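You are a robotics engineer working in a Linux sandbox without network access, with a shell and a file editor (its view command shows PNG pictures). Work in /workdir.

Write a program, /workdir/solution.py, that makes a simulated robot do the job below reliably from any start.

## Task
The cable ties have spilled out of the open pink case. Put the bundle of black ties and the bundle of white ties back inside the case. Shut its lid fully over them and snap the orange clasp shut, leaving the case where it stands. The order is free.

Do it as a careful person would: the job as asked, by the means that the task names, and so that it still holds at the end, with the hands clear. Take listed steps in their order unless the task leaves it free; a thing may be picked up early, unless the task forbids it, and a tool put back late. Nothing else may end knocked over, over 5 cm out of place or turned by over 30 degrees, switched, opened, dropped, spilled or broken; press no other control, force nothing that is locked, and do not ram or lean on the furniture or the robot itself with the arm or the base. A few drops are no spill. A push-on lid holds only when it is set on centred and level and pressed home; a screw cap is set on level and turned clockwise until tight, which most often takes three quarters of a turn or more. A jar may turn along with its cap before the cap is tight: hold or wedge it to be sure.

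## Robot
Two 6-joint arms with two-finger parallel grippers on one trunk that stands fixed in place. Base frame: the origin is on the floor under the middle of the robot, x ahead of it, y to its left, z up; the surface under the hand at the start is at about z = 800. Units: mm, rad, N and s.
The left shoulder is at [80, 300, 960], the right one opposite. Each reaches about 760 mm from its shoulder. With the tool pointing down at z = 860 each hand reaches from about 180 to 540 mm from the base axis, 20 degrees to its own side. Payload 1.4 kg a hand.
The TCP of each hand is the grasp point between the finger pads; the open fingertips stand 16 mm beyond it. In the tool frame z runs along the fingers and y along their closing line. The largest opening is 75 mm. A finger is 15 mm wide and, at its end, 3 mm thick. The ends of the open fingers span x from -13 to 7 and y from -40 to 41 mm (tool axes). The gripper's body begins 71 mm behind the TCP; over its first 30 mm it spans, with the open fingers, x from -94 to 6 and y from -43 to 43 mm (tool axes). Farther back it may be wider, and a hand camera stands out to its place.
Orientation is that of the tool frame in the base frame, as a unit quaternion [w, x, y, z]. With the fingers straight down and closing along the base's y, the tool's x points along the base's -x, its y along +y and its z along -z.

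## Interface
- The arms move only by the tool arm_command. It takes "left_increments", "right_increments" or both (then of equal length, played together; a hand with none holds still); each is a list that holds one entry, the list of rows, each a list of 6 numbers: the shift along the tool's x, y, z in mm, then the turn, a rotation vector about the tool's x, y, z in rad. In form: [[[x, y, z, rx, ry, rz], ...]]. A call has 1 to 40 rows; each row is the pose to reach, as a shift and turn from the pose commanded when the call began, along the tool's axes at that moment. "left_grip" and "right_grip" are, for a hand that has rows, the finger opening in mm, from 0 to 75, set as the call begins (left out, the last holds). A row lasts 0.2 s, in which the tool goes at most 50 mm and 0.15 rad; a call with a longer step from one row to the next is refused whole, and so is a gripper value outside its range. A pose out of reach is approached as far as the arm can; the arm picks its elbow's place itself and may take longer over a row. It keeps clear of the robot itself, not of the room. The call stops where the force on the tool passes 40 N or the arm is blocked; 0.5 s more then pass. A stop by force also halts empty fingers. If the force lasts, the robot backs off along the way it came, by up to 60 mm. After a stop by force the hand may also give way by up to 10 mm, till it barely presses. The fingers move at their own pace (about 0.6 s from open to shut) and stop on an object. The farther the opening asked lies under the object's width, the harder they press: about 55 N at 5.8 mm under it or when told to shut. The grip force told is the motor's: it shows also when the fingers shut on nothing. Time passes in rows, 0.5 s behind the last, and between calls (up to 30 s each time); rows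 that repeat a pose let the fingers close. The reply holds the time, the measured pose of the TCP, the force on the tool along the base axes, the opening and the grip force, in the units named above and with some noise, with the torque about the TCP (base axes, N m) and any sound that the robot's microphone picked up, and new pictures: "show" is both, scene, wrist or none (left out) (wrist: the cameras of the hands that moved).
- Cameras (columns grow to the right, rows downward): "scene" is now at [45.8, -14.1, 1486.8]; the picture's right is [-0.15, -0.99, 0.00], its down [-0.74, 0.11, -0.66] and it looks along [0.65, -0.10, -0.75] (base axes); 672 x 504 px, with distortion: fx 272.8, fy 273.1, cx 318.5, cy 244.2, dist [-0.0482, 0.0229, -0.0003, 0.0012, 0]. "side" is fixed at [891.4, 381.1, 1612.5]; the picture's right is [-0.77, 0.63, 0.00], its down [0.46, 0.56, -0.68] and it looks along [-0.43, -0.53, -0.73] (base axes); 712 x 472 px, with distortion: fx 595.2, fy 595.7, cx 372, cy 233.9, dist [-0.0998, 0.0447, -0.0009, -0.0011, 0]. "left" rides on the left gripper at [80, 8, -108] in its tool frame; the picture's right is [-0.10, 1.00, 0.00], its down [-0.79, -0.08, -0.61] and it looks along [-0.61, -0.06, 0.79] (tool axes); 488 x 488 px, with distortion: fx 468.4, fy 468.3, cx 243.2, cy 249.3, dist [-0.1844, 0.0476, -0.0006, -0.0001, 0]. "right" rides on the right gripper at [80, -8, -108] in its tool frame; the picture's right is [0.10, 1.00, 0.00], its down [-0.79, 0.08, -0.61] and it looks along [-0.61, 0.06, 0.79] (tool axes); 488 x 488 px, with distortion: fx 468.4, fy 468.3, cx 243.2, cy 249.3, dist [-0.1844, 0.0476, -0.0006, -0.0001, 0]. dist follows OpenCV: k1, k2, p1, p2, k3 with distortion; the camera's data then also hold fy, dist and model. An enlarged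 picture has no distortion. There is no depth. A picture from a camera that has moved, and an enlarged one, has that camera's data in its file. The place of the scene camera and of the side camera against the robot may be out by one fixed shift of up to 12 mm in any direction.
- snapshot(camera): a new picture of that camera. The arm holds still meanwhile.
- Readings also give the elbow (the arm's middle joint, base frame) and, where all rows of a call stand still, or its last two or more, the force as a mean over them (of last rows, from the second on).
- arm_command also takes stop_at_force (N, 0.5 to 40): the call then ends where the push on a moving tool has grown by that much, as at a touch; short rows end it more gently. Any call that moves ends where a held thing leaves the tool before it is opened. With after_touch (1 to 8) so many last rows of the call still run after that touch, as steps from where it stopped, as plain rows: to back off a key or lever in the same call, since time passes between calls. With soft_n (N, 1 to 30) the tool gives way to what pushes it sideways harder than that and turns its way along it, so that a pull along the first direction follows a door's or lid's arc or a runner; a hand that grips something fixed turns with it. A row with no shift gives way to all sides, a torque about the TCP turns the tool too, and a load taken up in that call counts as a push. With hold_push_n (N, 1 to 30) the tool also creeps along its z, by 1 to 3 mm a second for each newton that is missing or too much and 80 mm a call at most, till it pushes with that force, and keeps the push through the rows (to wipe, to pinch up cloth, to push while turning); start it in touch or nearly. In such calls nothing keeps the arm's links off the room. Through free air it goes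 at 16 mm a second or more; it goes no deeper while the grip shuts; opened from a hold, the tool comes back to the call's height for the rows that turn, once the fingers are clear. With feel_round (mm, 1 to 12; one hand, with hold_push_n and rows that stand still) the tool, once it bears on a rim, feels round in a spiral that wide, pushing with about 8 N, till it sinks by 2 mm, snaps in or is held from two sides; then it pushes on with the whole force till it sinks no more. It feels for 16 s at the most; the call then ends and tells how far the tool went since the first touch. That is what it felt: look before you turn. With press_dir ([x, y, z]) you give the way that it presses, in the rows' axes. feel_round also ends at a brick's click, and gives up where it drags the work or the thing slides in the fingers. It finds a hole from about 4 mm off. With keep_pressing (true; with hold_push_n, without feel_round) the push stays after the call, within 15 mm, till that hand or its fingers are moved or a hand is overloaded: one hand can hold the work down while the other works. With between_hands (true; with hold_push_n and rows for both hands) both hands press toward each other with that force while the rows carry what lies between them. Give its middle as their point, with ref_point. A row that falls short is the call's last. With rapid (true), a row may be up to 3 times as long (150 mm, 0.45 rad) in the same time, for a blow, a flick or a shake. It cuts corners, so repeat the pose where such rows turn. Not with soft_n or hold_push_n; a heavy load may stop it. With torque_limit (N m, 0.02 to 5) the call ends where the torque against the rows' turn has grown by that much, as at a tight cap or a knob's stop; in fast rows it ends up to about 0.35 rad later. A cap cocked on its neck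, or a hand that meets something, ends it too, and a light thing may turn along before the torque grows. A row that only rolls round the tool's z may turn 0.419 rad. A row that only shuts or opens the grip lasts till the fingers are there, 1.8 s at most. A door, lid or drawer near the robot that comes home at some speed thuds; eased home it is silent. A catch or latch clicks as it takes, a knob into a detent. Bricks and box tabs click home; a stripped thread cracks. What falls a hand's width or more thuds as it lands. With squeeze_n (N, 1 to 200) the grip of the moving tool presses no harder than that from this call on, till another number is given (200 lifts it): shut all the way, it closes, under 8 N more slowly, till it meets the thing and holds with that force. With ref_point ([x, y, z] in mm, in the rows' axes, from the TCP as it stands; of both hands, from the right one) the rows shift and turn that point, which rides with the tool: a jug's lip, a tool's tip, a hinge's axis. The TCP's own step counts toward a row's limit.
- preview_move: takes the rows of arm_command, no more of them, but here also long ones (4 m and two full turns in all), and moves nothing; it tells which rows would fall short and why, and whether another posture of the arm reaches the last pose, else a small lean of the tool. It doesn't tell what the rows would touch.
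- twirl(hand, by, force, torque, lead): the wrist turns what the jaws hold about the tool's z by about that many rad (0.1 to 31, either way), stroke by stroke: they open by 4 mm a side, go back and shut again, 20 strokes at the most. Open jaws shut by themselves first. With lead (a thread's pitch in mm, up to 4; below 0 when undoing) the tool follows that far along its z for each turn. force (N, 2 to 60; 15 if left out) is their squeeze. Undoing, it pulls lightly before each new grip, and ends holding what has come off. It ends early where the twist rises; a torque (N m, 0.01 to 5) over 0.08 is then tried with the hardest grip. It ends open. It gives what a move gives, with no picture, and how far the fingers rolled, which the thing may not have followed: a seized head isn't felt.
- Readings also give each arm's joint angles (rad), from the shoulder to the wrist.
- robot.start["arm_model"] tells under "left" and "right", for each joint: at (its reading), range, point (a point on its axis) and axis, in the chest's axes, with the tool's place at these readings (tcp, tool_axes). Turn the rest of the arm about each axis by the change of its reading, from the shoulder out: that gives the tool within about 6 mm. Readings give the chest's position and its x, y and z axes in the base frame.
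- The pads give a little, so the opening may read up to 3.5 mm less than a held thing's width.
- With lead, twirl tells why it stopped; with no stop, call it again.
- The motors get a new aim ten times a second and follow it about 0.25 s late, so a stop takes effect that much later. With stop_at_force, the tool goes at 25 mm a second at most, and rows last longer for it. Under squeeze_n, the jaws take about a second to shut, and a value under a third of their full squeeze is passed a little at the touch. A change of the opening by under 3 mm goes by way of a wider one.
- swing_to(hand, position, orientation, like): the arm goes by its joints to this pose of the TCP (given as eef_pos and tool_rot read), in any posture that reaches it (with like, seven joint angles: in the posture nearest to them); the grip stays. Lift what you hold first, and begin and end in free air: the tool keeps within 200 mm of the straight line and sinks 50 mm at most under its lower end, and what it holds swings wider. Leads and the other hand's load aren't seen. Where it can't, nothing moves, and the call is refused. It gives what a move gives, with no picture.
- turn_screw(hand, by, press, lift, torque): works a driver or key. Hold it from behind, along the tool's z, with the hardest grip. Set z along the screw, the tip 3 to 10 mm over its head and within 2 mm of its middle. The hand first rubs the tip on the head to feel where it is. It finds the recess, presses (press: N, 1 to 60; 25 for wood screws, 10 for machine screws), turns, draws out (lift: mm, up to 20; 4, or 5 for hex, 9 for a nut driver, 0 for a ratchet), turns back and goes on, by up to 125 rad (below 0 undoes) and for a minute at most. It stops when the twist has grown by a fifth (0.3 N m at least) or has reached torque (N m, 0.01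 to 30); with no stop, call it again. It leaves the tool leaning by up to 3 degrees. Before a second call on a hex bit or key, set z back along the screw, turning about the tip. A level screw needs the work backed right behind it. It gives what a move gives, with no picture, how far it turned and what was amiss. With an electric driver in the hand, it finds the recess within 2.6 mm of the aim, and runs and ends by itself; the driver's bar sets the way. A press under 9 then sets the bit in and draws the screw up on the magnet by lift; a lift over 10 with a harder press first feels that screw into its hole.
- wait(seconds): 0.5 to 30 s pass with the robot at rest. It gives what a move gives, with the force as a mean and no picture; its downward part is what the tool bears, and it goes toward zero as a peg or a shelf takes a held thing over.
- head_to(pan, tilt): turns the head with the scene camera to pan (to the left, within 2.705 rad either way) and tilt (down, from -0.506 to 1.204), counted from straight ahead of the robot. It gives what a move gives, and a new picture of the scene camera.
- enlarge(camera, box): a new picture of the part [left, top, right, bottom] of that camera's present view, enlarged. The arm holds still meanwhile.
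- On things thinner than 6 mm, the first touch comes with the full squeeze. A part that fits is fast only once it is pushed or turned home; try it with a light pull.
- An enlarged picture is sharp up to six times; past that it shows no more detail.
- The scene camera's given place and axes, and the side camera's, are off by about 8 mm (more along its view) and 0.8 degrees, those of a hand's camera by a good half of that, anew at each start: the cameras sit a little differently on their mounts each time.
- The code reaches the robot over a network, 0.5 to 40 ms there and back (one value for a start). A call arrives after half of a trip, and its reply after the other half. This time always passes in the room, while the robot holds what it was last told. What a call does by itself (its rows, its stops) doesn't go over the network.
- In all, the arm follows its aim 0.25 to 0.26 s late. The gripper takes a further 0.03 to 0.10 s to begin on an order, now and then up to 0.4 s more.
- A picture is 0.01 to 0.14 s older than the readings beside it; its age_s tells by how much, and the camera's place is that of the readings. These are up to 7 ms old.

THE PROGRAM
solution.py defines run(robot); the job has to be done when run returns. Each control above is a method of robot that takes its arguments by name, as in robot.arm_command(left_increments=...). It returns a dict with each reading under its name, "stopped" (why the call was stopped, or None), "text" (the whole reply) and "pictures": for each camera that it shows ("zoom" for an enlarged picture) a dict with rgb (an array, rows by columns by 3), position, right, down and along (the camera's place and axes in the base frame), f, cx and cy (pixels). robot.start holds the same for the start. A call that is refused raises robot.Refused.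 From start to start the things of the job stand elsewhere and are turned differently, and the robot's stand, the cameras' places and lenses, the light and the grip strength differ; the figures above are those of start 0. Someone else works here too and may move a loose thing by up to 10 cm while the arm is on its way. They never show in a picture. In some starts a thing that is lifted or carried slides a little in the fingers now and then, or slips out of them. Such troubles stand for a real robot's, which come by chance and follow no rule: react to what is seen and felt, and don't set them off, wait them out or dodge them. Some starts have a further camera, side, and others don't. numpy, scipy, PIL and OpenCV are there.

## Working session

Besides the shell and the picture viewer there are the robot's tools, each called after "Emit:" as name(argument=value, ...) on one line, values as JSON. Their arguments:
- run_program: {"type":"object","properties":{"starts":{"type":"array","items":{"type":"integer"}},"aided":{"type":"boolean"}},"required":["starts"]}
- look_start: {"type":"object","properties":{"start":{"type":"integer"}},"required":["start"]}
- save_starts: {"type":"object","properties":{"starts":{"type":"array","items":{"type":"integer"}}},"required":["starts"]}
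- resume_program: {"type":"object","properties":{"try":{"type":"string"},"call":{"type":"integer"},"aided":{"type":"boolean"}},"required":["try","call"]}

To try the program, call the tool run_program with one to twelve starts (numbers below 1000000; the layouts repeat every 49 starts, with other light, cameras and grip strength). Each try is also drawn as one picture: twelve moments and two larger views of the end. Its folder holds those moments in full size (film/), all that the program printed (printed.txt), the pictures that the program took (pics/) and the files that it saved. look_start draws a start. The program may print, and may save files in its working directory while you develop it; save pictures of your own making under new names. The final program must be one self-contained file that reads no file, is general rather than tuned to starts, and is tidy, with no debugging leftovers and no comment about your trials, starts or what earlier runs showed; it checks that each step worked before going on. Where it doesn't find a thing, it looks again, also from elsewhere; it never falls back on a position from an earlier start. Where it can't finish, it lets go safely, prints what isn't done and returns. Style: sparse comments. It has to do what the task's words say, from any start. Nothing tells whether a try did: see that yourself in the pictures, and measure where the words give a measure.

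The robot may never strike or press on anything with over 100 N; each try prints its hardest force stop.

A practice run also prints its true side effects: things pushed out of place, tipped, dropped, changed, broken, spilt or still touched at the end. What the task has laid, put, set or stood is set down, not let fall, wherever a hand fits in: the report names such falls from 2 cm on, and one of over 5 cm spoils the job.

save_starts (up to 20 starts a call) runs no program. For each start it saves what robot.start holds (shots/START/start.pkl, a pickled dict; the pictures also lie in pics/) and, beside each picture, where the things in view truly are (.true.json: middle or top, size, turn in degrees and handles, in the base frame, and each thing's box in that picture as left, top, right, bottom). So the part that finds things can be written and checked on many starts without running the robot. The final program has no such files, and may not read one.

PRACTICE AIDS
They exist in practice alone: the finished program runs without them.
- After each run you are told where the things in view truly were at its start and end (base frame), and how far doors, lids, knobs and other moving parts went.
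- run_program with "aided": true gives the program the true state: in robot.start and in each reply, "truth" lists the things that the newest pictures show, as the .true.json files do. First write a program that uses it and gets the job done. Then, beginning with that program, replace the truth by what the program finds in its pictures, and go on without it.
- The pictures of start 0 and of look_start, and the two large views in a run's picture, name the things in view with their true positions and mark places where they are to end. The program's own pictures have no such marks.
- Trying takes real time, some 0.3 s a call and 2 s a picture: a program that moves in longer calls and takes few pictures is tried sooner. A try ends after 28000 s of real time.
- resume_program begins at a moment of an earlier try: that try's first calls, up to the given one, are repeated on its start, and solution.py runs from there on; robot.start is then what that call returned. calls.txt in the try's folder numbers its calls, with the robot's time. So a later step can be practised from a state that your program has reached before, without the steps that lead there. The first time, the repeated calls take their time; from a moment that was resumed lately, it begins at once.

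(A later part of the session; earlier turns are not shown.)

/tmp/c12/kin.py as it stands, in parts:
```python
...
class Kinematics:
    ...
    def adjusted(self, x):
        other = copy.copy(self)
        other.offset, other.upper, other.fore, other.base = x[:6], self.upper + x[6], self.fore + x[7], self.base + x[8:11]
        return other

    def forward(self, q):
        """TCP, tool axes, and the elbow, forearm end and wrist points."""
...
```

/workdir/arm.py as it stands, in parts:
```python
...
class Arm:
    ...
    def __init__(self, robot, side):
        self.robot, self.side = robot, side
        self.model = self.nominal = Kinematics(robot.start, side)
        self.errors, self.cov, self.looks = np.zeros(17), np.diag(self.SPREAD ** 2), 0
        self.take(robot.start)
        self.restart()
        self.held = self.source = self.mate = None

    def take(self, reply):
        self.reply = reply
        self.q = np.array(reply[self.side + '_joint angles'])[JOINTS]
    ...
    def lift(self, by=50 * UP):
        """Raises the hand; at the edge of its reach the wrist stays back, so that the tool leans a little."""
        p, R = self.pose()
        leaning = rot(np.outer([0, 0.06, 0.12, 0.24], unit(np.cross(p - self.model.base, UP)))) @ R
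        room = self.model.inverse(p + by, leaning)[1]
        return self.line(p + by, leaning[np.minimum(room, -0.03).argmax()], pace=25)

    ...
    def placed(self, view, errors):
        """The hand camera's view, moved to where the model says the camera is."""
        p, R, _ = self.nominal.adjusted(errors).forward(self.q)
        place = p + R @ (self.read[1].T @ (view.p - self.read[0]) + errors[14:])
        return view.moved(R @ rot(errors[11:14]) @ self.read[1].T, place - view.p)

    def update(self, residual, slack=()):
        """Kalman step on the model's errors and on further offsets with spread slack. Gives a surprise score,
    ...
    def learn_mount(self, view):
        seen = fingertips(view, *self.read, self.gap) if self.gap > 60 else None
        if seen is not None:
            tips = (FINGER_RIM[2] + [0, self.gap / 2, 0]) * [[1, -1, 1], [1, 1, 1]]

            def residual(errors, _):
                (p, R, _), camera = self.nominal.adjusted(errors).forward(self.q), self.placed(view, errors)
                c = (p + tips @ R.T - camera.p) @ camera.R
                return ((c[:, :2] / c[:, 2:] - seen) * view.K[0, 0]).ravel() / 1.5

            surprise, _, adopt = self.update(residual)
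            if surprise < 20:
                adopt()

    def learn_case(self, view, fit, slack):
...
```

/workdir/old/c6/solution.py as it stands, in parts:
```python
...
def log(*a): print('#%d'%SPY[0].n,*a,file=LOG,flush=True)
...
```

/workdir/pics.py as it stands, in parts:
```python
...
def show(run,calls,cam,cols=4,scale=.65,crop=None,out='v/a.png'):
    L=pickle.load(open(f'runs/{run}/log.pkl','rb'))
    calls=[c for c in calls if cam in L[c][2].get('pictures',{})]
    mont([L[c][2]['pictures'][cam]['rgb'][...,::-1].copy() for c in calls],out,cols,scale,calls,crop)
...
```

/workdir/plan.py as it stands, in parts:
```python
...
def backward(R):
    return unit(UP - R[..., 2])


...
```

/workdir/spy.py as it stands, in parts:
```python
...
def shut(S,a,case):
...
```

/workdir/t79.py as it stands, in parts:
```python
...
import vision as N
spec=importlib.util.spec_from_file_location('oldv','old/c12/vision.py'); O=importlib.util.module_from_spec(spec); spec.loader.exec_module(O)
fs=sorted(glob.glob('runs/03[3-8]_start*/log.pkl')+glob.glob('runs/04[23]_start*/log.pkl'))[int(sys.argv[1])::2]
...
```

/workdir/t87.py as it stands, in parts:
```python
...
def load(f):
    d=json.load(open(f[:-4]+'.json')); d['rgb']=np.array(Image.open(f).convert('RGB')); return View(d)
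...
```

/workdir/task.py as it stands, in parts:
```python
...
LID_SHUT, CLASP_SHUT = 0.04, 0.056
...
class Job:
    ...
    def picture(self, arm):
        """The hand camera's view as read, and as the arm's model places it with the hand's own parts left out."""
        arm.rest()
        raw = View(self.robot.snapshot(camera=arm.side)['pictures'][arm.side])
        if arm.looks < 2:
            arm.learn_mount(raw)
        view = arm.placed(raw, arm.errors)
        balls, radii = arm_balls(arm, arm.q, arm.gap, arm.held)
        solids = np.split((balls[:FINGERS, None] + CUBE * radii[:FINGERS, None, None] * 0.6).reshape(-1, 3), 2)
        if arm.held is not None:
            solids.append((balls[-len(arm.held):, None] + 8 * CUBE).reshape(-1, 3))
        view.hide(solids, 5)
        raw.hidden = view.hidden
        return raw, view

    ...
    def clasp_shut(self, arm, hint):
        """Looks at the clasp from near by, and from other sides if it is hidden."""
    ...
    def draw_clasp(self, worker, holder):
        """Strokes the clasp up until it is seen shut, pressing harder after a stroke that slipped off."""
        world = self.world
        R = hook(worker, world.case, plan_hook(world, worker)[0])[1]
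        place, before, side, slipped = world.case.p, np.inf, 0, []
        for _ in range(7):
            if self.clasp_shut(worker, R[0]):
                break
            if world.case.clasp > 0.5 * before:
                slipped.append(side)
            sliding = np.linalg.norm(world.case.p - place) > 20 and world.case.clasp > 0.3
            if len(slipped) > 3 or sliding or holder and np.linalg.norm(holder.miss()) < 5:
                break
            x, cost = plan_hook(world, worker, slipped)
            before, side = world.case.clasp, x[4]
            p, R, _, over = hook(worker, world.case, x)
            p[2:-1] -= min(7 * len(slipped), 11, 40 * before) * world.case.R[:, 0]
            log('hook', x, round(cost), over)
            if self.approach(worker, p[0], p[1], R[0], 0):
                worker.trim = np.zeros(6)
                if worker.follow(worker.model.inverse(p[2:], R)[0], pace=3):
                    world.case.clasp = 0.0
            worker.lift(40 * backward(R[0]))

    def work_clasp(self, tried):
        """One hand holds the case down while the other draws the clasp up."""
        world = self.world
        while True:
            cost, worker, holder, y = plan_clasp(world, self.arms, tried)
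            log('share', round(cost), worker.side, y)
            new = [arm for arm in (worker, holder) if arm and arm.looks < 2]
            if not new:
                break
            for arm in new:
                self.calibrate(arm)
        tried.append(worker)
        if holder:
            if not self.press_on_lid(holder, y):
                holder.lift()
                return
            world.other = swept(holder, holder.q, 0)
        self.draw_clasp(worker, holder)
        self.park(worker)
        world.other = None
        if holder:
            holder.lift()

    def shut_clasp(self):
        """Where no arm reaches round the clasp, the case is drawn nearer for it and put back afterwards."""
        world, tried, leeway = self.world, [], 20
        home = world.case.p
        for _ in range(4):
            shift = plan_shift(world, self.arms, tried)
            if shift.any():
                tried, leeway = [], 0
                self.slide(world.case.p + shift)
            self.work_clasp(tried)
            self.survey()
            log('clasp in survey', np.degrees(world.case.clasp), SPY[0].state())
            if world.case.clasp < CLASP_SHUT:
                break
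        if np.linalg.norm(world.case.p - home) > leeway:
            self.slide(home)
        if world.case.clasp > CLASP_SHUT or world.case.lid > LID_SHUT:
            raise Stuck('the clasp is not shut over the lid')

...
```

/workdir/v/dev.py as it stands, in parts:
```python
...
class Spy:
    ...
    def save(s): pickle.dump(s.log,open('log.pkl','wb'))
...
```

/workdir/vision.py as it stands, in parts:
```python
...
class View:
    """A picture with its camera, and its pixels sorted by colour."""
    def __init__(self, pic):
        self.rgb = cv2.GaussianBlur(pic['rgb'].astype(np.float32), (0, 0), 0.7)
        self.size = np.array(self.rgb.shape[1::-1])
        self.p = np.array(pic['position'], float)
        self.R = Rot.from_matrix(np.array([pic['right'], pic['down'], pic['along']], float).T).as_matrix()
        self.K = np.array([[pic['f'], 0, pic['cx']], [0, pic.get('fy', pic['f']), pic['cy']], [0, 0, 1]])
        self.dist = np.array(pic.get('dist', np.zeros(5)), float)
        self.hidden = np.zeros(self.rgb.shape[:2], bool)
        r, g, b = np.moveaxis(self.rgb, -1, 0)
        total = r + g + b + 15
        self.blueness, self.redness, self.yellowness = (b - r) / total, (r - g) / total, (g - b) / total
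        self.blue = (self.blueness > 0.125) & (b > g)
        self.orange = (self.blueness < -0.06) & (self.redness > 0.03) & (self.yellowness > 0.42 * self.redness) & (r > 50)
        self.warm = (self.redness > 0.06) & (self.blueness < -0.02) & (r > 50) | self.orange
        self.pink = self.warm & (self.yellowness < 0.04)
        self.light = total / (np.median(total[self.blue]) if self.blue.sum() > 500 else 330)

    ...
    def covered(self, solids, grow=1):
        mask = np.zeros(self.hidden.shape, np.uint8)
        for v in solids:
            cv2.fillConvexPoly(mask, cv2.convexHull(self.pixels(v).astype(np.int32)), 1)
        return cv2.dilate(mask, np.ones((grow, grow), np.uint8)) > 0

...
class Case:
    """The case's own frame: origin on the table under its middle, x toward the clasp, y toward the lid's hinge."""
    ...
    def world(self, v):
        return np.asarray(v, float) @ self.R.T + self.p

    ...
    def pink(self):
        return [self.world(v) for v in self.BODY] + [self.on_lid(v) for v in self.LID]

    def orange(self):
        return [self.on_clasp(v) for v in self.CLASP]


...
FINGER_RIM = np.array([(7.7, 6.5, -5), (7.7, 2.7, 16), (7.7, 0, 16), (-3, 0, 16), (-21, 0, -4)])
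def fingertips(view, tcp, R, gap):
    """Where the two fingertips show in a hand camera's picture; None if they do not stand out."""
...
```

```bash
cd /workdir && cat t91.py && cat t92.py && cat t83.py && ls shots | wc -l && cat plan.py | sed -n 1,400p | grep -n "def plan_clasp" -A 40
```

```text
# fingertip detections over logged runs
import sys,glob,pickle,numpy as np
from task import *
np.set_printoptions(suppress=True,linewidth=200,precision=0)
tot=bad=none=0
for d in sorted(sum((glob.glob(f'runs/{r}_start*/log.pkl') for r in sys.argv[1:]),[])):
    L=pickle.load(open(d,'rb')); st=L[0][2]; line=d[5:-8]
    for s in('right','left'):
        K=Kinematics(st,s); out=[]
        for i,(n,kw,o) in enumerate(L):
            if s in o.get('pictures',{}):
                r=o if s+'_joint angles' in o else L[i-1][2]
                if r[s+'_finger_gap']<73: continue
                v=View(o['pictures'][s]); seen=fingertips(v,*K.forward(np.array(r[s+'_joint angles'])[JOINTS])[:2],r[s+'_finger_gap'])
                out.append(np.full(4,np.nan) if seen is None else seen.ravel()*v.K[0,0])
                if len(out)==6: break
        out=np.array(out); e=np.abs(out-np.nanmedian(out,0)).max(1); line+=' %s %s'%(s[0],e)
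    print(line)
import sys,glob,pickle,numpy as np,cv2
from PIL import Image
from task import *
np.set_printoptions(suppress=True,linewidth=200,precision=2)
rows=[]
for d in sorted(sum((glob.glob(f'runs/{r}_start*/log.pkl') for r in sys.argv[1:]),[])):
    L=pickle.load(open(d,'rb')); n,kw,o=[l for l in L if 'zoom' in l[2].get('pictures',{})][-1]
    T={t['name']:t for l in L for t in l[2].get('truth',[])}; c=T['pink case']
    if T['pink case lid']['now']>3: continue
    v=View(o['pictures']['zoom']); case=Case(c['centre'],np.radians(c['yaw']),0,0)
    top=v.covered([case.world(block((-60,60),(-25,25),(44,)))])
    f=Fit(v.aligned(case.pink(),40),case,(0.02,9),(0,0,.1,.3)); lip=f.view.covered([case.world(block((102,108),(-8,8),(47,)))])
    print(d[5:-8],'lid',np.median(v.rgb[top],0).round(),'warm %.2f'%v.warm[top].mean(),'lip',np.median(v.rgb[lip],0).round(),'orange %.2f'%v.orange[lip].mean(),'table',np.median(v.rgb[v.blue],0).round(),f.length,np.degrees(f.case.clasp).round(1))
    if '106' in d:
        im=o['pictures']['zoom']['rgb']; mk=im.copy(); mk[v.warm]=(255,0,0); mk[v.orange]=(255,255,0); mk[v.blue]=(0,0,160)
        Image.fromarray(np.hstack([im,mk])).resize((1200,int(600*im.shape[0]/im.shape[1]))).save('v/pic.png')
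import pickle,glob,sys,importlib.util,numpy as np
np.set_printoptions(suppress=True,precision=2)
spec=importlib.util.spec_from_file_location('v',sys.argv[1]); M=importlib.util.module_from_spec(spec); spec.loader.exec_module(M)
E=[]
for f in sorted(glob.glob('runs/03[3-8]_start*/log.pkl')+glob.glob('runs/04[23]_start*/log.pkl')):
    L=pickle.load(open(f,'rb')); T={}; sight=None
    for n,(name,kw,o) in enumerate(L):
        for t in o.get('truth',[]): T[t['name']]=t
        if name!='enlarge' or 'orange case clasp' not in T: continue
        lid,cl=T['pink case lid']['now'],T['orange case clasp']['now']
        case=M.Case(T['pink case']['centre'],np.radians(T['pink case']['yaw']),np.radians(lid),np.radians(cl))
        if sight and lid>100: continue
        raw=M.View(o['pictures']['zoom'])
        if not sight:
            fit=M.Fit(raw,case,(0.012,9),(30,0.3,0.2,0.3),(15,5,1.2)); sight=fit.view.R@raw.R.T,fit.view.p-raw.p; off=fit.case.p-case.p
        else: fit=M.Fit(raw.moved(*sight),case.changed([*off[:2],0,0,0]),(0,0),(20,0.1,0.15,0.3),(15,5,1.2))
        e=[np.degrees(fit.case.lid)-lid,np.degrees(fit.case.clasp)-cl,np.linalg.norm(fit.case.p-case.p-off),fit.length,fit.share,lid,cl]; E.append(e)
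        if abs(e[0])>2 and lid<1 or abs(e[1])>(3 if cl<3 else 8) or fit.share<0.85: print(f[5:-8],n,np.round(e,2))
E=np.array(E); np.set_printoptions(suppress=True,precision=2)
print(len(E)); print(np.percentile(E[E[:,6]<3][:,:5],[0,5,50,95,100],axis=0)); print(np.percentile(E[E[:,6]>3][:,:5],[0,5,50,95,100],axis=0))
71
322:def plan_clasp(world, arms, tried=()):
323-    """The cost of shutting the clasp, the arm that hooks it, and the one that holds the case down, with its plan."""
324-    options = []
325-    for worker, holder in (arms, arms[::-1]):
326-        x, cost = plan_hook(world, worker)
327-        p, R, _, over = hook(worker, world.case, x)
328-        toll = 12 * tried.count(worker)
329-        options.append((toll + cost + 25 + 60 * max(over - 0.8, 0), worker, None, None))
330-        if toll + cost < min(o[0] for o in options):
331-            y, more = plan_hold(world.beside(worker, p[[0, 1, -2]], R), holder)
332-            options.append((toll + cost + more, worker, holder, y))
333-            if more > 12:
334-                y, more = plan_hold(world, holder)
335-                cost = plan_hook(world.beside(holder, *hold(holder, world.case, y)), worker)[1]
336-                options.append((toll + cost + more, worker, holder, y))
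337-    return min(options, key=lambda o: o[0])
338-
339-
340-def plan_shift(world, arms, tried):
341-    """The least pull on the case, beside its clasp, that brings the clasp well within reach and can be undone."""
342-    def doubt(cost):
343-        return cost + max(cost - 27, 0)
344-
345-    home, best = world.case, (doubt(plan_clasp(world, arms, tried)[0]), np.zeros(3))
346-    for distance in (25, 45, 65, 85):
347-        toll = 10 + 0.3 * distance
348-        for across in (-36, 36):
349-            shift = distance * home.R @ unit([-96.5, across, 0])
350-            moved = World(world.room, home.changed([*shift[:2], 0, 0, 0]))
351-            rim = [world.room.distance(c.world(block((-95, 0, 95), (-55, 55), (8,)))).min() for c in (moved.case, home)]
352-            if toll + 18 < best[0] and rim[0] > min(rim[1], 7) - 1:
353-                pull, push = [min(plan_shove(w, arm, s)[1] for arm in arms) for w, s in ((world, shift), (moved, -shift))]
354-                if push < 45:
355-                    best = min(best, (toll + 0.5 * pull + doubt(plan_clasp(moved, arms)[0]), shift), key=lambda o: o[0])
356-    return best[1]
```

```bash
cd /workdir && cat > t93.py <<'E'
# exposure statistics over saved starts
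import sys,glob,pickle,json,numpy as np,cv2
from vision import *
np.set_printoptions(suppress=True,linewidth=200,precision=0)
rows=[]
for d in sorted(glob.glob('shots/*'),key=lambda s:int(s.split('/')[1])):
    try: st=pickle.load(open(d+'/start.pkl','rb'))
    except Exception as e: continue
    line=[]
    for cam in ('scene','left','right'):
        v=View(st['pictures'][cam])
        if cam=='scene':
            T=json.load(open(glob.glob(d+'/pics/*scene*.true.json')[0]))['things']
            c=[t for t in T if t['name']=='pink case'][0]
            case=Case(c['centre'],np.radians(c['yaw']))
            m=v.covered(case.pink())&v.warm
            px=v.rgb[m]; k=px.sum(1).argsort()
            line+=[*px[k[int(.9*len(k))]],*np.median(v.rgb[v.blue],0)]
        else:
            line+=[*(np.median(v.rgb[v.blue],0) if v.blue.sum()>500 else [0,0,0])]
    rows.append([int(d.split('/')[1])]+line)
rows=np.array(rows)
o=rows[:,4:7].sum(1).argsort()
print(len(rows)); print(rows[o[:6]]); print(rows[o[-10:]])
for k in (7,10):
    o=rows[:,k:k+3].sum(1).argsort(); print(rows[o[-4:]])
E
python3 t93.py; python3 t92.py 049
```

```text
71
[[  10.  179.  122.  128.   57.   87.  134.   66.   98.  142.   59.   85.  125.]
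 [1013.  193.  112.  112.   63.   89.  131.   74.  104.  150.   87.  116.  164.]
 [  39.  187.  119.  119.   62.   89.  132.   67.   93.  132.   75.  114.  172.]
 [  22.  185.  111.  120.   56.   87.  140.   59.   87.  135.  107.  145.  204.]
 [  33.  209.  119.  117.   63.   91.  133.   70.   98.  140.   98.  133.  182.]
 [1014.  214.  130.  129.   64.   92.  135.   68.   97.  139.   88.  121.  168.]]
[[  28.  254.  162.  161.   78.  117.  170.   70.   97.  145.   79.  115.  176.]
 [1017.  162.  126.  149.   76.  118.  181.   82.  111.  157.  114.  149.  201.]
 [  43.  221.  145.  152.   78.  120.  180.   61.   97.  144.  112.  159.  223.]
 [  37.  230.  139.  142.   82.  120.  176.   81.  118.  166.  103.  140.  195.]
 [  41.  239.  171.  171.   86.  121.  171.   71.   99.  145.   98.  143.  209.]
 [1012.  235.  167.  172.   88.  121.  176.   75.  108.  161.   91.  122.  170.]
 [1008.  245.  171.  176.   79.  124.  184.   69.   95.  133.   89.  125.  175.]
 [1007.  251.  157.  157.   88.  124.  179.   90.  122.  169.   78.  110.  155.]
 [1019.  254.  163.  167.   89.  127.  187.   76.  109.  160.   77.  106.  155.]
 [  30.  254.  164.  164.   93.  130.  189.   64.   88.  124.   88.  112.  154.]]
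[[   6.  195.  110.  110.   76.  107.  155.   87.  124.  175.   85.  123.  180.]
 [   0.  235.  141.  144.   75.  108.  159.   89.  128.  176.   84.  124.  178.]
 [1000.  188.  114.  117.   75.  107.  155.   96.  133.  189.   78.  111.  158.]
 [  40.  236.  147.  147.   76.  108.  156.   98.  148.  218.   84.  119.  179.]]
[[  43.  221.  145.  152.   78.  120.  180.   61.   97.  144.  112.  159.  223.]
 [  14.  229.  145.  153.   72.  108.  166.   73.  104.  156.  117.  160.  243.]
 [  16.  236.  142.  148.   78.  114.  170.   79.  110.  156.  120.  170.  243.]
 [1006.  235.  150.  151.   67.  102.  152.   72.   99.  140.  124.  176.  245.]]
049_start106 lid [255. 234. 244.] warm 0.00 lip [255. 244. 171.] orange 0.00 table [ 96. 142. 215.] 244 17.4
049_start108 lid [252. 191. 198.] warm 1.00 lip [253. 200. 138.] orange 1.00 table [ 81. 120. 181.] 548 2.7
049_start110 lid [234. 167. 173.] warm 1.00 lip [242. 176. 116.] orange 1.00 table [ 70. 103. 156.] 644 0.7
```

```bash
cd /workdir && ls -d runs/04* | sed 's/_start.*//' | uniq -c | tr '\n' ' '; cat > t94.py <<'E'
# clipped-colour rule: how many pixels it adds, and where
import sys,glob,pickle,numpy as np,cv2
from PIL import Image
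from vision import *
out=[]
for d in sorted(sum((glob.glob(f'runs/{r}_start*/log.pkl') for r in sys.argv[1:]),[])):
    L=pickle.load(open(d,'rb')); best=None
    for i,(n,kw,o) in enumerate(L):
        for cam,pic in o.get('pictures',{}).items():
            if cam=='side': continue
            v=View(pic); r,g,b=np.moveaxis(v.rgb,-1,0)
            pink=(r>248)&(g<r-10)&(b>g-6)&~v.warm; orange=(r>248)&(g-b>45)&~v.orange
            k=np.ones((3,3),np.uint8)
            a=cv2.morphologyEx(pink.astype(np.uint8),cv2.MORPH_OPEN,k).sum(); c=cv2.morphologyEx(orange.astype(np.uint8),cv2.MORPH_OPEN,k).sum()
            if best is None or a+5*c>best[0]:
                im=pic['rgb'].copy(); im[pink]=(255,0,255); im[orange]=(0,255,0)
                best=(a+5*c,d[5:-8],i,cam,a,c,np.hstack([cv2.resize(pic['rgb'],(250,220)),cv2.resize(im,(250,220),interpolation=cv2.INTER_AREA)]))
    out.append(best)
out.sort(key=lambda b:-b[0])
for b in out[:18]: print(b[1:6])
print(len(out),[b[0] for b in out[18:]])
Image.fromarray(np.vstack([np.hstack([b[6] for b in out[i:i+3]]) for i in range(0,15,3)])).save('v/pic.png')
E
python3 t94.py 04[2-9] 050
```

```text
      1 runs/040       1 runs/041      12 runs/042      12 runs/043       1 runs/044       1 runs/045       1 runs/046      10 runs/047      12 runs/048       3 runs/049 Traceback (most recent call last):
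  File "/workdir/t94.py", line 8, in <module>
    for i,(n,kw,o) in enumerate(L):
          ^^^^^^^^
ValueError: too many values to unpack (expected 3)
```

```bash
cd /workdir && sed -i 's/for i,(n,kw,o) in enumerate(L):/for i,(n,kw,o,*_) in enumerate(L):/' t94.py && python3 t94.py 04[2379] 03[5-8]
```

```text
('037_start10', 0, 'scene', np.uint64(0), np.uint64(0))
('037_start11', 0, 'scene', np.uint64(0), np.uint64(0))
('037_start12', 0, 'scene', np.uint64(0), np.uint64(0))
('037_start2', 0, 'scene', np.uint64(0), np.uint64(0))
('037_start3', 0, 'scene', np.uint64(0), np.uint64(0))
('037_start7', 0, 'scene', np.uint64(0), np.uint64(0))
('037_start9', 0, 'scene', np.uint64(0), np.uint64(0))
('038_start26', 0, 'scene', np.uint64(0), np.uint64(0))
('038_start34', 0, 'scene', np.uint64(0), np.uint64(0))
('038_start39', 0, 'scene', np.uint64(0), np.uint64(0))
('038_start45', 0, 'scene', np.uint64(0), np.uint64(0))
('038_start60', 0, 'scene', np.uint64(0), np.uint64(0))
('038_start67', 0, 'scene', np.uint64(0), np.uint64(0))
('042_start11', 0, 'scene', np.uint64(0), np.uint64(0))
('042_start2', 0, 'scene', np.uint64(0), np.uint64(0))
('042_start21', 0, 'scene', np.uint64(0), np.uint64(0))
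('042_start23', 0, 'scene', np.uint64(0), np.uint64(0))
('042_start36', 0, 'scene', np.uint64(0), np.uint64(0))
57 [np.uint64(0), np.uint64(0), np.uint64(0), np.uint64(0), np.uint64(0), np.uint64(0), np.uint64(0), np.uint64(0), np.uint64(0), np.uint64(0), np.uint64(0), np.uint64(0), np.uint64(20679), np.uint64(20630), np.uint64(19277), np.uint64(18992), np.uint64(18209), np.uint64(13978), np.uint64(13708), np.uint64(13435), np.uint64(12864), np.uint64(10603), np.uint64(8418), np.uint64(7597), np.uint64(6513), np.uint64(6513), np.uint64(6513), np.uint64(4418), np.uint64(2137), np.uint64(1951), np.uint64(1782), np.uint64(1445), np.uint64(911), np.uint64(558), np.uint64(468), np.uint64(370), np.uint64(114), np.uint64(75), np.uint64(27)]/workdir/t94.py:19: RuntimeWarning: overflow encountered in scalar negative
  out.sort(key=lambda b:-b[0])
```

```bash
cd /workdir && sed -i 's/best=(a+5\*c,/best=(int(a+5*c),/; s/cam,a,c,np/cam,int(a),int(c),np/' t94.py && python3 t94.py 04[2379] 03[5-8]
```

```text
('037_start14', 7, 'right', 19619, 212)
('042_start0', 97, 'right', 20630, 0)
('047_start64', 105, 'left', 19277, 0)
('042_start14', 7, 'right', 17617, 275)
('043_start43', 141, 'right', 15504, 541)
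('047_start89', 120, 'left', 13978, 0)
('047_start82', 109, 'right', 13708, 0)
('038_start41', 7, 'right', 13435, 0)
('049_start106', 131, 'zoom', 11974, 178)
('037_start16', 122, 'right', 10603, 0)
('038_start17', 7, 'right', 8418, 0)
('038_start36', 196, 'left', 7597, 0)
('038_start27', 0, 'right', 6513, 0)
('042_start27', 0, 'right', 6513, 0)
('043_start27', 0, 'right', 6513, 0)
('047_start69', 109, 'left', 4418, 0)
('038_start37', 111, 'left', 2137, 0)
('049_start110', 7, 'right', 1951, 0)
57 [1782, 1445, 911, 558, 468, 370, 114, 75, 27, 0, 0, 0, 0, 0, 0, 0, 0, 0, 0, 0, 0, 0, 0, 0, 0, 0, 0, 0, 0, 0, 0, 0, 0, 0, 0, 0, 0, 0, 0]
```

View /workdir/v/pic.png

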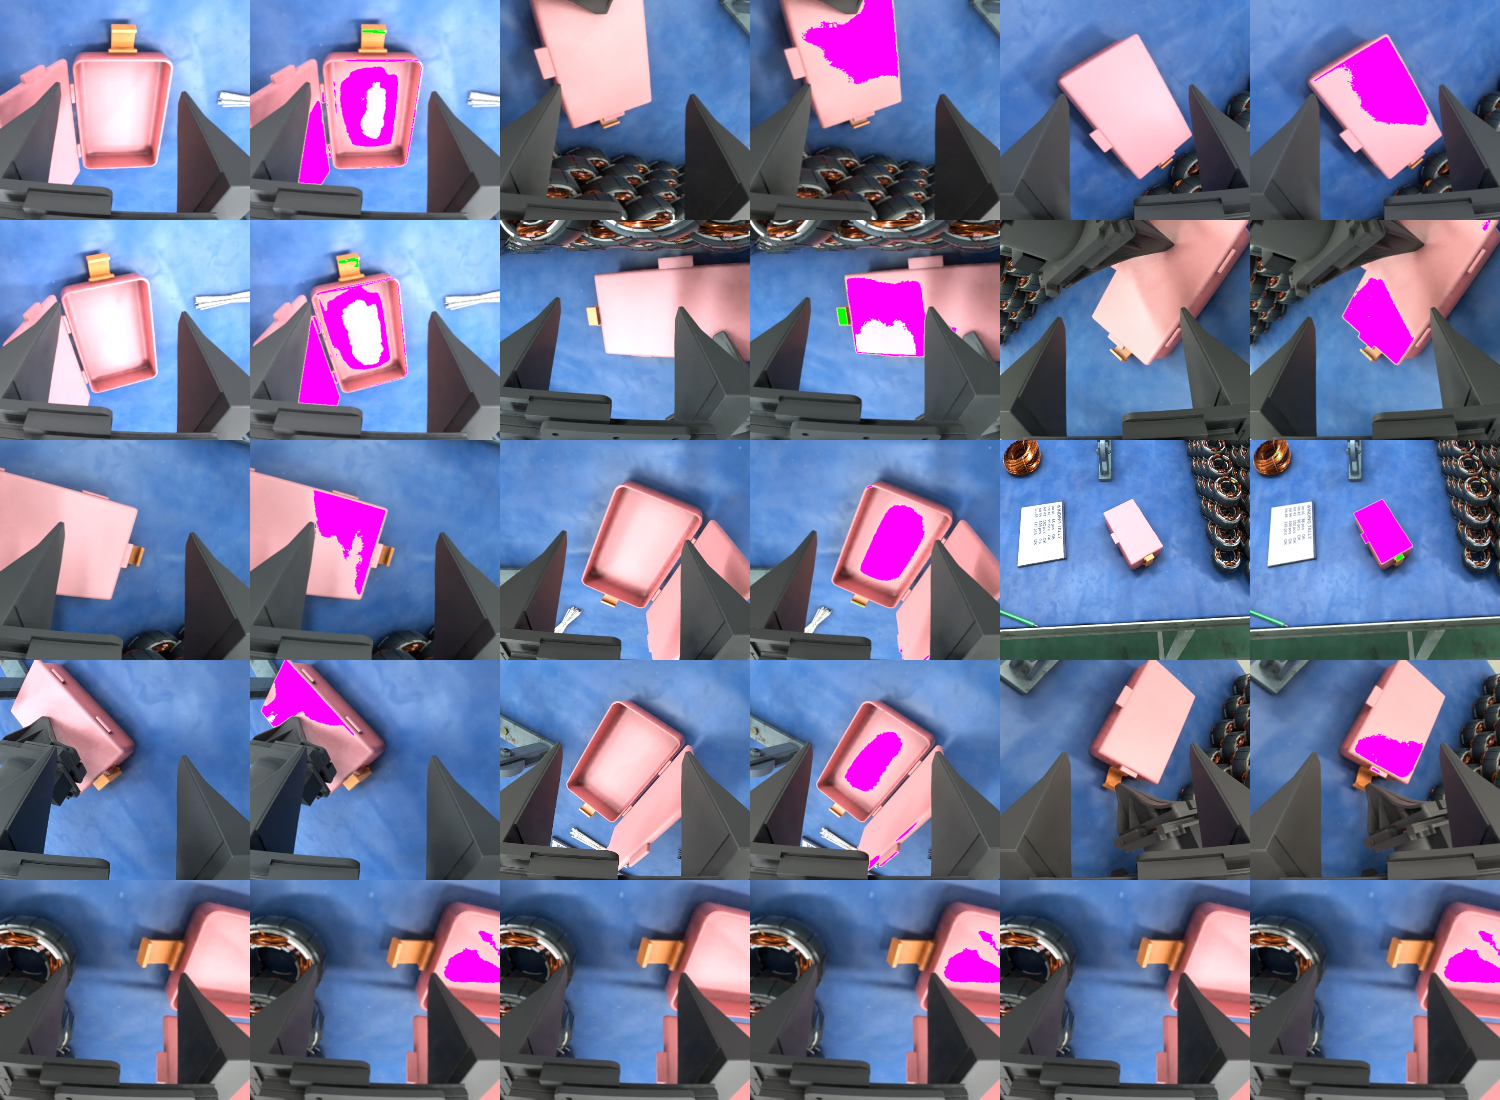

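```bash
cd /workdir && mkdir -p old/c14 && cp kin.py vision.py arm.py world.py plan.py task.py old/c14/ && python3 - <<'E'
def sub(f,a,b):
    s=open(f).read(); assert s.count(a)==1,(f,a,s.count(a)); open(f,'w').write(s.replace(a,b))
sub('vision.py','''        self.orange = (self.blueness < -0.06) & (self.redness > 0.03) & (self.yellowness > 0.42 * self.redness) & (r > 50)
        self.warm = (self.redness > 0.06) & (self.blueness < -0.02) & (r > 50) | self.orange
''','''        # Pink and orange turn pale where the red is overexposed.
        glare, yellow = r > 248, self.yellowness > 0.42 * self.redness
        self.orange = (self.blueness < -0.06) & (self.redness > 0.03) & yellow & (r > 50) | glare & (g > b + 45)
        self.warm = (self.redness > 0.06) & (self.blueness < -0.02) & (r > 50) | glare & (r > g + 10) & ~yellow | self.orange
''')
sub('arm.py','''        self.held = self.source = self.mate = None
''','''        self.held = self.source = self.mate = None
        self.sightings, self.mounted = [], False
        self.learn_mount(View(robot.start['pictures'][side]))
''')
sub('arm.py','''        seen = fingertips(view, *self.read, self.gap) if self.gap > 60 else None
        if seen is not None:
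            tips = (FINGER_RIM[2] + [0, self.gap / 2, 0]) * [[1, -1, 1], [1, 1, 1]]

            def residual(errors, _):
                (p, R, _), camera = self.nominal.adjusted(errors).forward(self.q), self.placed(view, errors)
                c = (p + tips @ R.T - camera.p) @ camera.R
                return ((c[:, :2] / c[:, 2:] - seen) * view.K[0, 0]).ravel() / 1.5

            surprise, _, adopt = self.update(residual)
            if surprise < 20:
                adopt()
''','''        """Sets the camera on its mount by the open fingertips, once two pictures agree on where they show."""
        seen = None if self.mounted or self.gap < 73 else fingertips(view, *self.read, self.gap)
        if seen is None:
            return
        tips = (FINGER_RIM[2] + [0, self.gap / 2, 0]) * [[1, -1, 1], [1, 1, 1]]

        def residual(errors, _):
            (p, R, _), camera = self.nominal.adjusted(errors).forward(self.q), self.placed(view, errors)
            c = (p + tips @ R.T - camera.p) @ camera.R
            return ((c[:, :2] / c[:, 2:] - seen) * view.K[0, 0]).ravel() / 1.2

        if any(np.abs(seen - other).max() * view.K[0, 0] < 3.5 for other in self.sightings):
            surprise, _, adopt = self.update(residual)
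            self.mounted = surprise < 24
            log('mount', self.side, len(self.sightings), round(surprise, 1))
            if self.mounted:
                adopt()
        self.sightings.append(seen)
''')
sub('task.py','''        if arm.looks < 2:
            arm.learn_mount(raw)
''','''        arm.learn_mount(raw)
''')
sub('plan.py','toll = 12 * tried.count(worker)','toll = 20 * tried.count(worker)')
sub('task.py','''        """Strokes the clasp up until it is seen shut, pressing harder after a stroke that slipped off."""''',
'''        """Strokes the clasp up, pressing harder after a stroke that slipped off. True once it is seen shut."""''')
sub('task.py','''            if self.clasp_shut(worker, R[0]):
                break
''','''            if self.clasp_shut(worker, R[0]):
                return True
''')
sub('task.py','''            worker.lift(40 * backward(R[0]))

''','''            worker.lift(40 * backward(R[0]))
        return False

''')
sub('task.py','''                holder.lift()
                return
''','''                holder.lift()
                return False
''')
sub('task.py','''        self.draw_clasp(worker, holder)
''','''        shut = self.draw_clasp(worker, holder)
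''')
sub('task.py','''        if holder:
            holder.lift()

    def shut_clasp''','''        if holder:
            holder.lift()
        return shut

    def shut_clasp''')
sub('task.py','''        world, tried, leeway = self.world, [], 20
''','''        world, tried, leeway, limit = self.world, [], 20, CLASP_SHUT
''')
sub('task.py','''            self.work_clasp(tried)
''','''            # The head camera's coarser view gets more slack once a hand camera has seen the clasp shut.
            limit += CLASP_SHUT * self.work_clasp(tried)
''')
sub('task.py','''            if world.case.clasp < CLASP_SHUT:
                break
''','''            if world.case.clasp < limit:
                break
''')
sub('task.py','if world.case.clasp > CLASP_SHUT or','if world.case.clasp > limit or')
E
cat build.py final.py; grep -n "def log" *.py; python3 t92.py 049; python3 t83.py vision.py
```

```text
import sys,re
mods=sys.argv[1:]
head=[];body=[]
for m in mods:
    L=open(m+'.py').read().split('\n'); keep=[]
    for l in L:
        if re.match(r'from \w+ import \*',l): continue
        if re.match(r'(import|from) ',l):
            if l not in head: head.append(l)
            continue
        keep.append(l)
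    body.append('\n'.join(keep).strip('\n'))
std=sorted(h for h in head if h.split()[1] in('copy','itertools','math','time','pickle','collections'))
rest=sorted((h for h in head if h not in std),key=lambda h:(h.startswith('from'),h))
doc=open('doc.txt').read() if 'task' in mods else ''
open('solution.py','w').write(doc+'\n'.join(std)+'\n\n'+'\n'.join(rest)+'\n\n'+'\n\n\n'.join(body)+'\n')
"""Builds the final solution.py: no logging, run() as the entry point."""
import subprocess,re,ast
subprocess.run('python3 build.py kin vision arm world plan task'.split())
s=open('solution.py').read()
s='\n'.join(l for l in s.split('\n') if not re.match(r'\s*log\(',l))
for a,b in (("def main(robot)","def run(robot)"),
            ("x, cost = plan_hook(world, worker, slipped)","x = plan_hook(world, worker, slipped)[0]"),
            ("p, R, _, over = hook(worker, world.case, x)\n            p[2:-1]","p, R = hook(worker, world.case, x)[:2]\n            p[2:-1]"),
            ("cost, worker, holder, y = plan_clasp(world, self.arms, tried)","_, worker, holder, y = plan_clasp(world, self.arms, tried)")):
    assert s.count(a)==1,a
    s=s.replace(a,b)
assert 'SPY' not in s and 'log(' not in s
open('solution.py','w').write(s)
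t=ast.parse(s)
for f in ast.walk(t):
    if isinstance(f,ast.FunctionDef):
        st={n.id for n in ast.walk(f) if isinstance(n,ast.Name) and isinstance(n.ctx,ast.Store)}|{a.arg for a in f.args.args}
        ld={n.id for n in ast.walk(f) if isinstance(n,ast.Name) and isinstance(n.ctx,ast.Load)}
        if st-ld-{'_','self'}: print('unused in',f.name,st-ld-{'_','self'})
words=re.findall(r'\w+',s)
for n in ast.walk(t):
    name=n.name if isinstance(n,(ast.FunctionDef,ast.ClassDef)) else n.attr if isinstance(n,ast.Attribute) and isinstance(n.ctx,ast.Store) else n.id if isinstance(n,ast.Name) and isinstance(n.ctx,ast.Store) else None
    if name and words.count(name)<2 and name not in('run','_'): print('only once:',name)
print(len(s.split('\n')),'lines; longest',max(map(len,s.split('\n'))))
exp11.py:2:def log(*a):
exp6.py:2:def log(*a): print('#%d'%SPY[0].n,*a)
exp7.py:2:def log(*a): print('#%d'%SPY[0].n,*a)
exp8.py:2:def log(*a): print('#%d'%SPY[0].n,*a)
exp9.py:2:def log(*a):
mkres.py:8:def log(*a): print(*a)
spy2.py:30:def log(*a): print('#%d'%SPY[0].n,*a,file=LOG,flush=True)
049_start106 lid [255. 234. 244.] warm 1.00 lip [255. 244. 171.] orange 1.00 table [ 96. 142. 215.] 564 0.7
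049_start108 lid [252. 191. 198.] warm 1.00 lip [253. 200. 138.] orange 1.00 table [ 81. 120. 181.] 548 2.7
049_start110 lid [234. 167. 173.] warm 1.00 lip [242. 176. 116.] orange 1.00 table [ 70. 103. 156.] 644 0.7
033_start1 93 [-16.27   0.07  18.97 196.     0.22  47.4   61.3 ]
033_start1 95 [-14.56   0.06  12.93 184.     0.23  47.4   61.3 ]
033_start1 97 [ -9.09   0.     9.16 236.     0.31  47.4   61.3 ]
038_start60 4 [  -0.19    8.88    0.   1004.      0.99  110.     70.  ]
212
[[ -0.65  -2.     0.09 376.     0.93]
 [ -0.39  -1.5    0.14 537.2    0.93]
 [  0.09   0.78   0.48 620.     0.99]
 [  1.14   1.5    0.92 656.     1.  ]
 [  1.9    2.25   1.75 684.     1.  ]]
[[ -16.27   -3.91    0.    184.      0.22]
 [  -1.08   -1.2     0.    564.      0.97]
 [   0.01    0.48    0.23  684.      0.99]
 [   0.66    5.12    0.85 1021.6     1.  ]
 [   1.01    8.88   18.97 1104.      1.  ]]
```

```bash
cd /workdir && python3 build.py kin vision arm world plan task spy2 exp10 && cp solution.py v/dev.py && cat exp10.py spy2.py
```

```text
def run(robot):
    S=Spy(robot); SPY.append(S)
    try: main(S)
    finally: S.save()
import pickle
np.set_printoptions(suppress=True,linewidth=200,precision=2)
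class Spy:
    def __init__(s,robot):
        s.r=robot; s.start=robot.start; s.Refused=robot.Refused; s.T={}; s.n=0; s.log=[('start',{},robot.start)]; s.note(robot.start); s.T0=dict(s.T)
    def note(s,o):
        for t in o.get('truth',[]): s.T[t['name']]=t
    def __getattr__(s,name):
        def f(**kw):
            o=getattr(s.r,name)(**kw); s.n+=1; s.note(o); s.log.append((name,kw,o)); s.o=o
            extra={k:v for k,v in o.items() if ('sound' in k or 'heard' in k or 'reach' in k)}
            if extra or o.get('stopped'): log('   !!',o.get('stopped'),extra)
            return o
        return f
    def state(s):
        if 'pink case' not in s.T0: return ''
        T=s.T; c=T['pink case']; c0=s.T0['pink case']
        return 'case d%s dyaw %s tilt %s lid %s clasp %s'%(np.array(c['centre'])-c0['centre'],c['yaw']-c0['yaw'],c['tilt'],T['pink case lid']['now'],T.get('orange case clasp',{}).get('now'))
    def bundle(s,colour):
        if 'pink case' not in s.T or colour+' cable tie bundle' not in s.T: return ''
        c=s.T['pink case']; t=s.T[colour+' cable tie bundle']; case=Case(c['centre'],np.radians(c['yaw']))
        return 'TRUE %s yaw %d tilt %s'%(case.local(np.array(t['centre'])).round(),(t['yaw']-c['yaw']+90)%180-90,t.get('tilt'))
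    def in_hand(s,arm,colour,middle,axes):
        t=s.T.get(colour+' cable tie bundle')
        if not t: return ''
        p,R=arm.pose(); A=R@axes
        return 'INHAND %s yaw %d tilt %s'%(((np.array(t['centre'])-p-R@middle)@A).round(),(t['yaw']-np.degrees(np.arctan2(A[1,0],A[0,0]))+90)%180-90,t.get('tilt'))
    def save(s): pickle.dump(s.log,open('log.pkl','wb'))
SPY=[]
def log(*a): print('#%d'%SPY[0].n,*a,file=LOG,flush=True)
LOG=open('log.txt','w')
```

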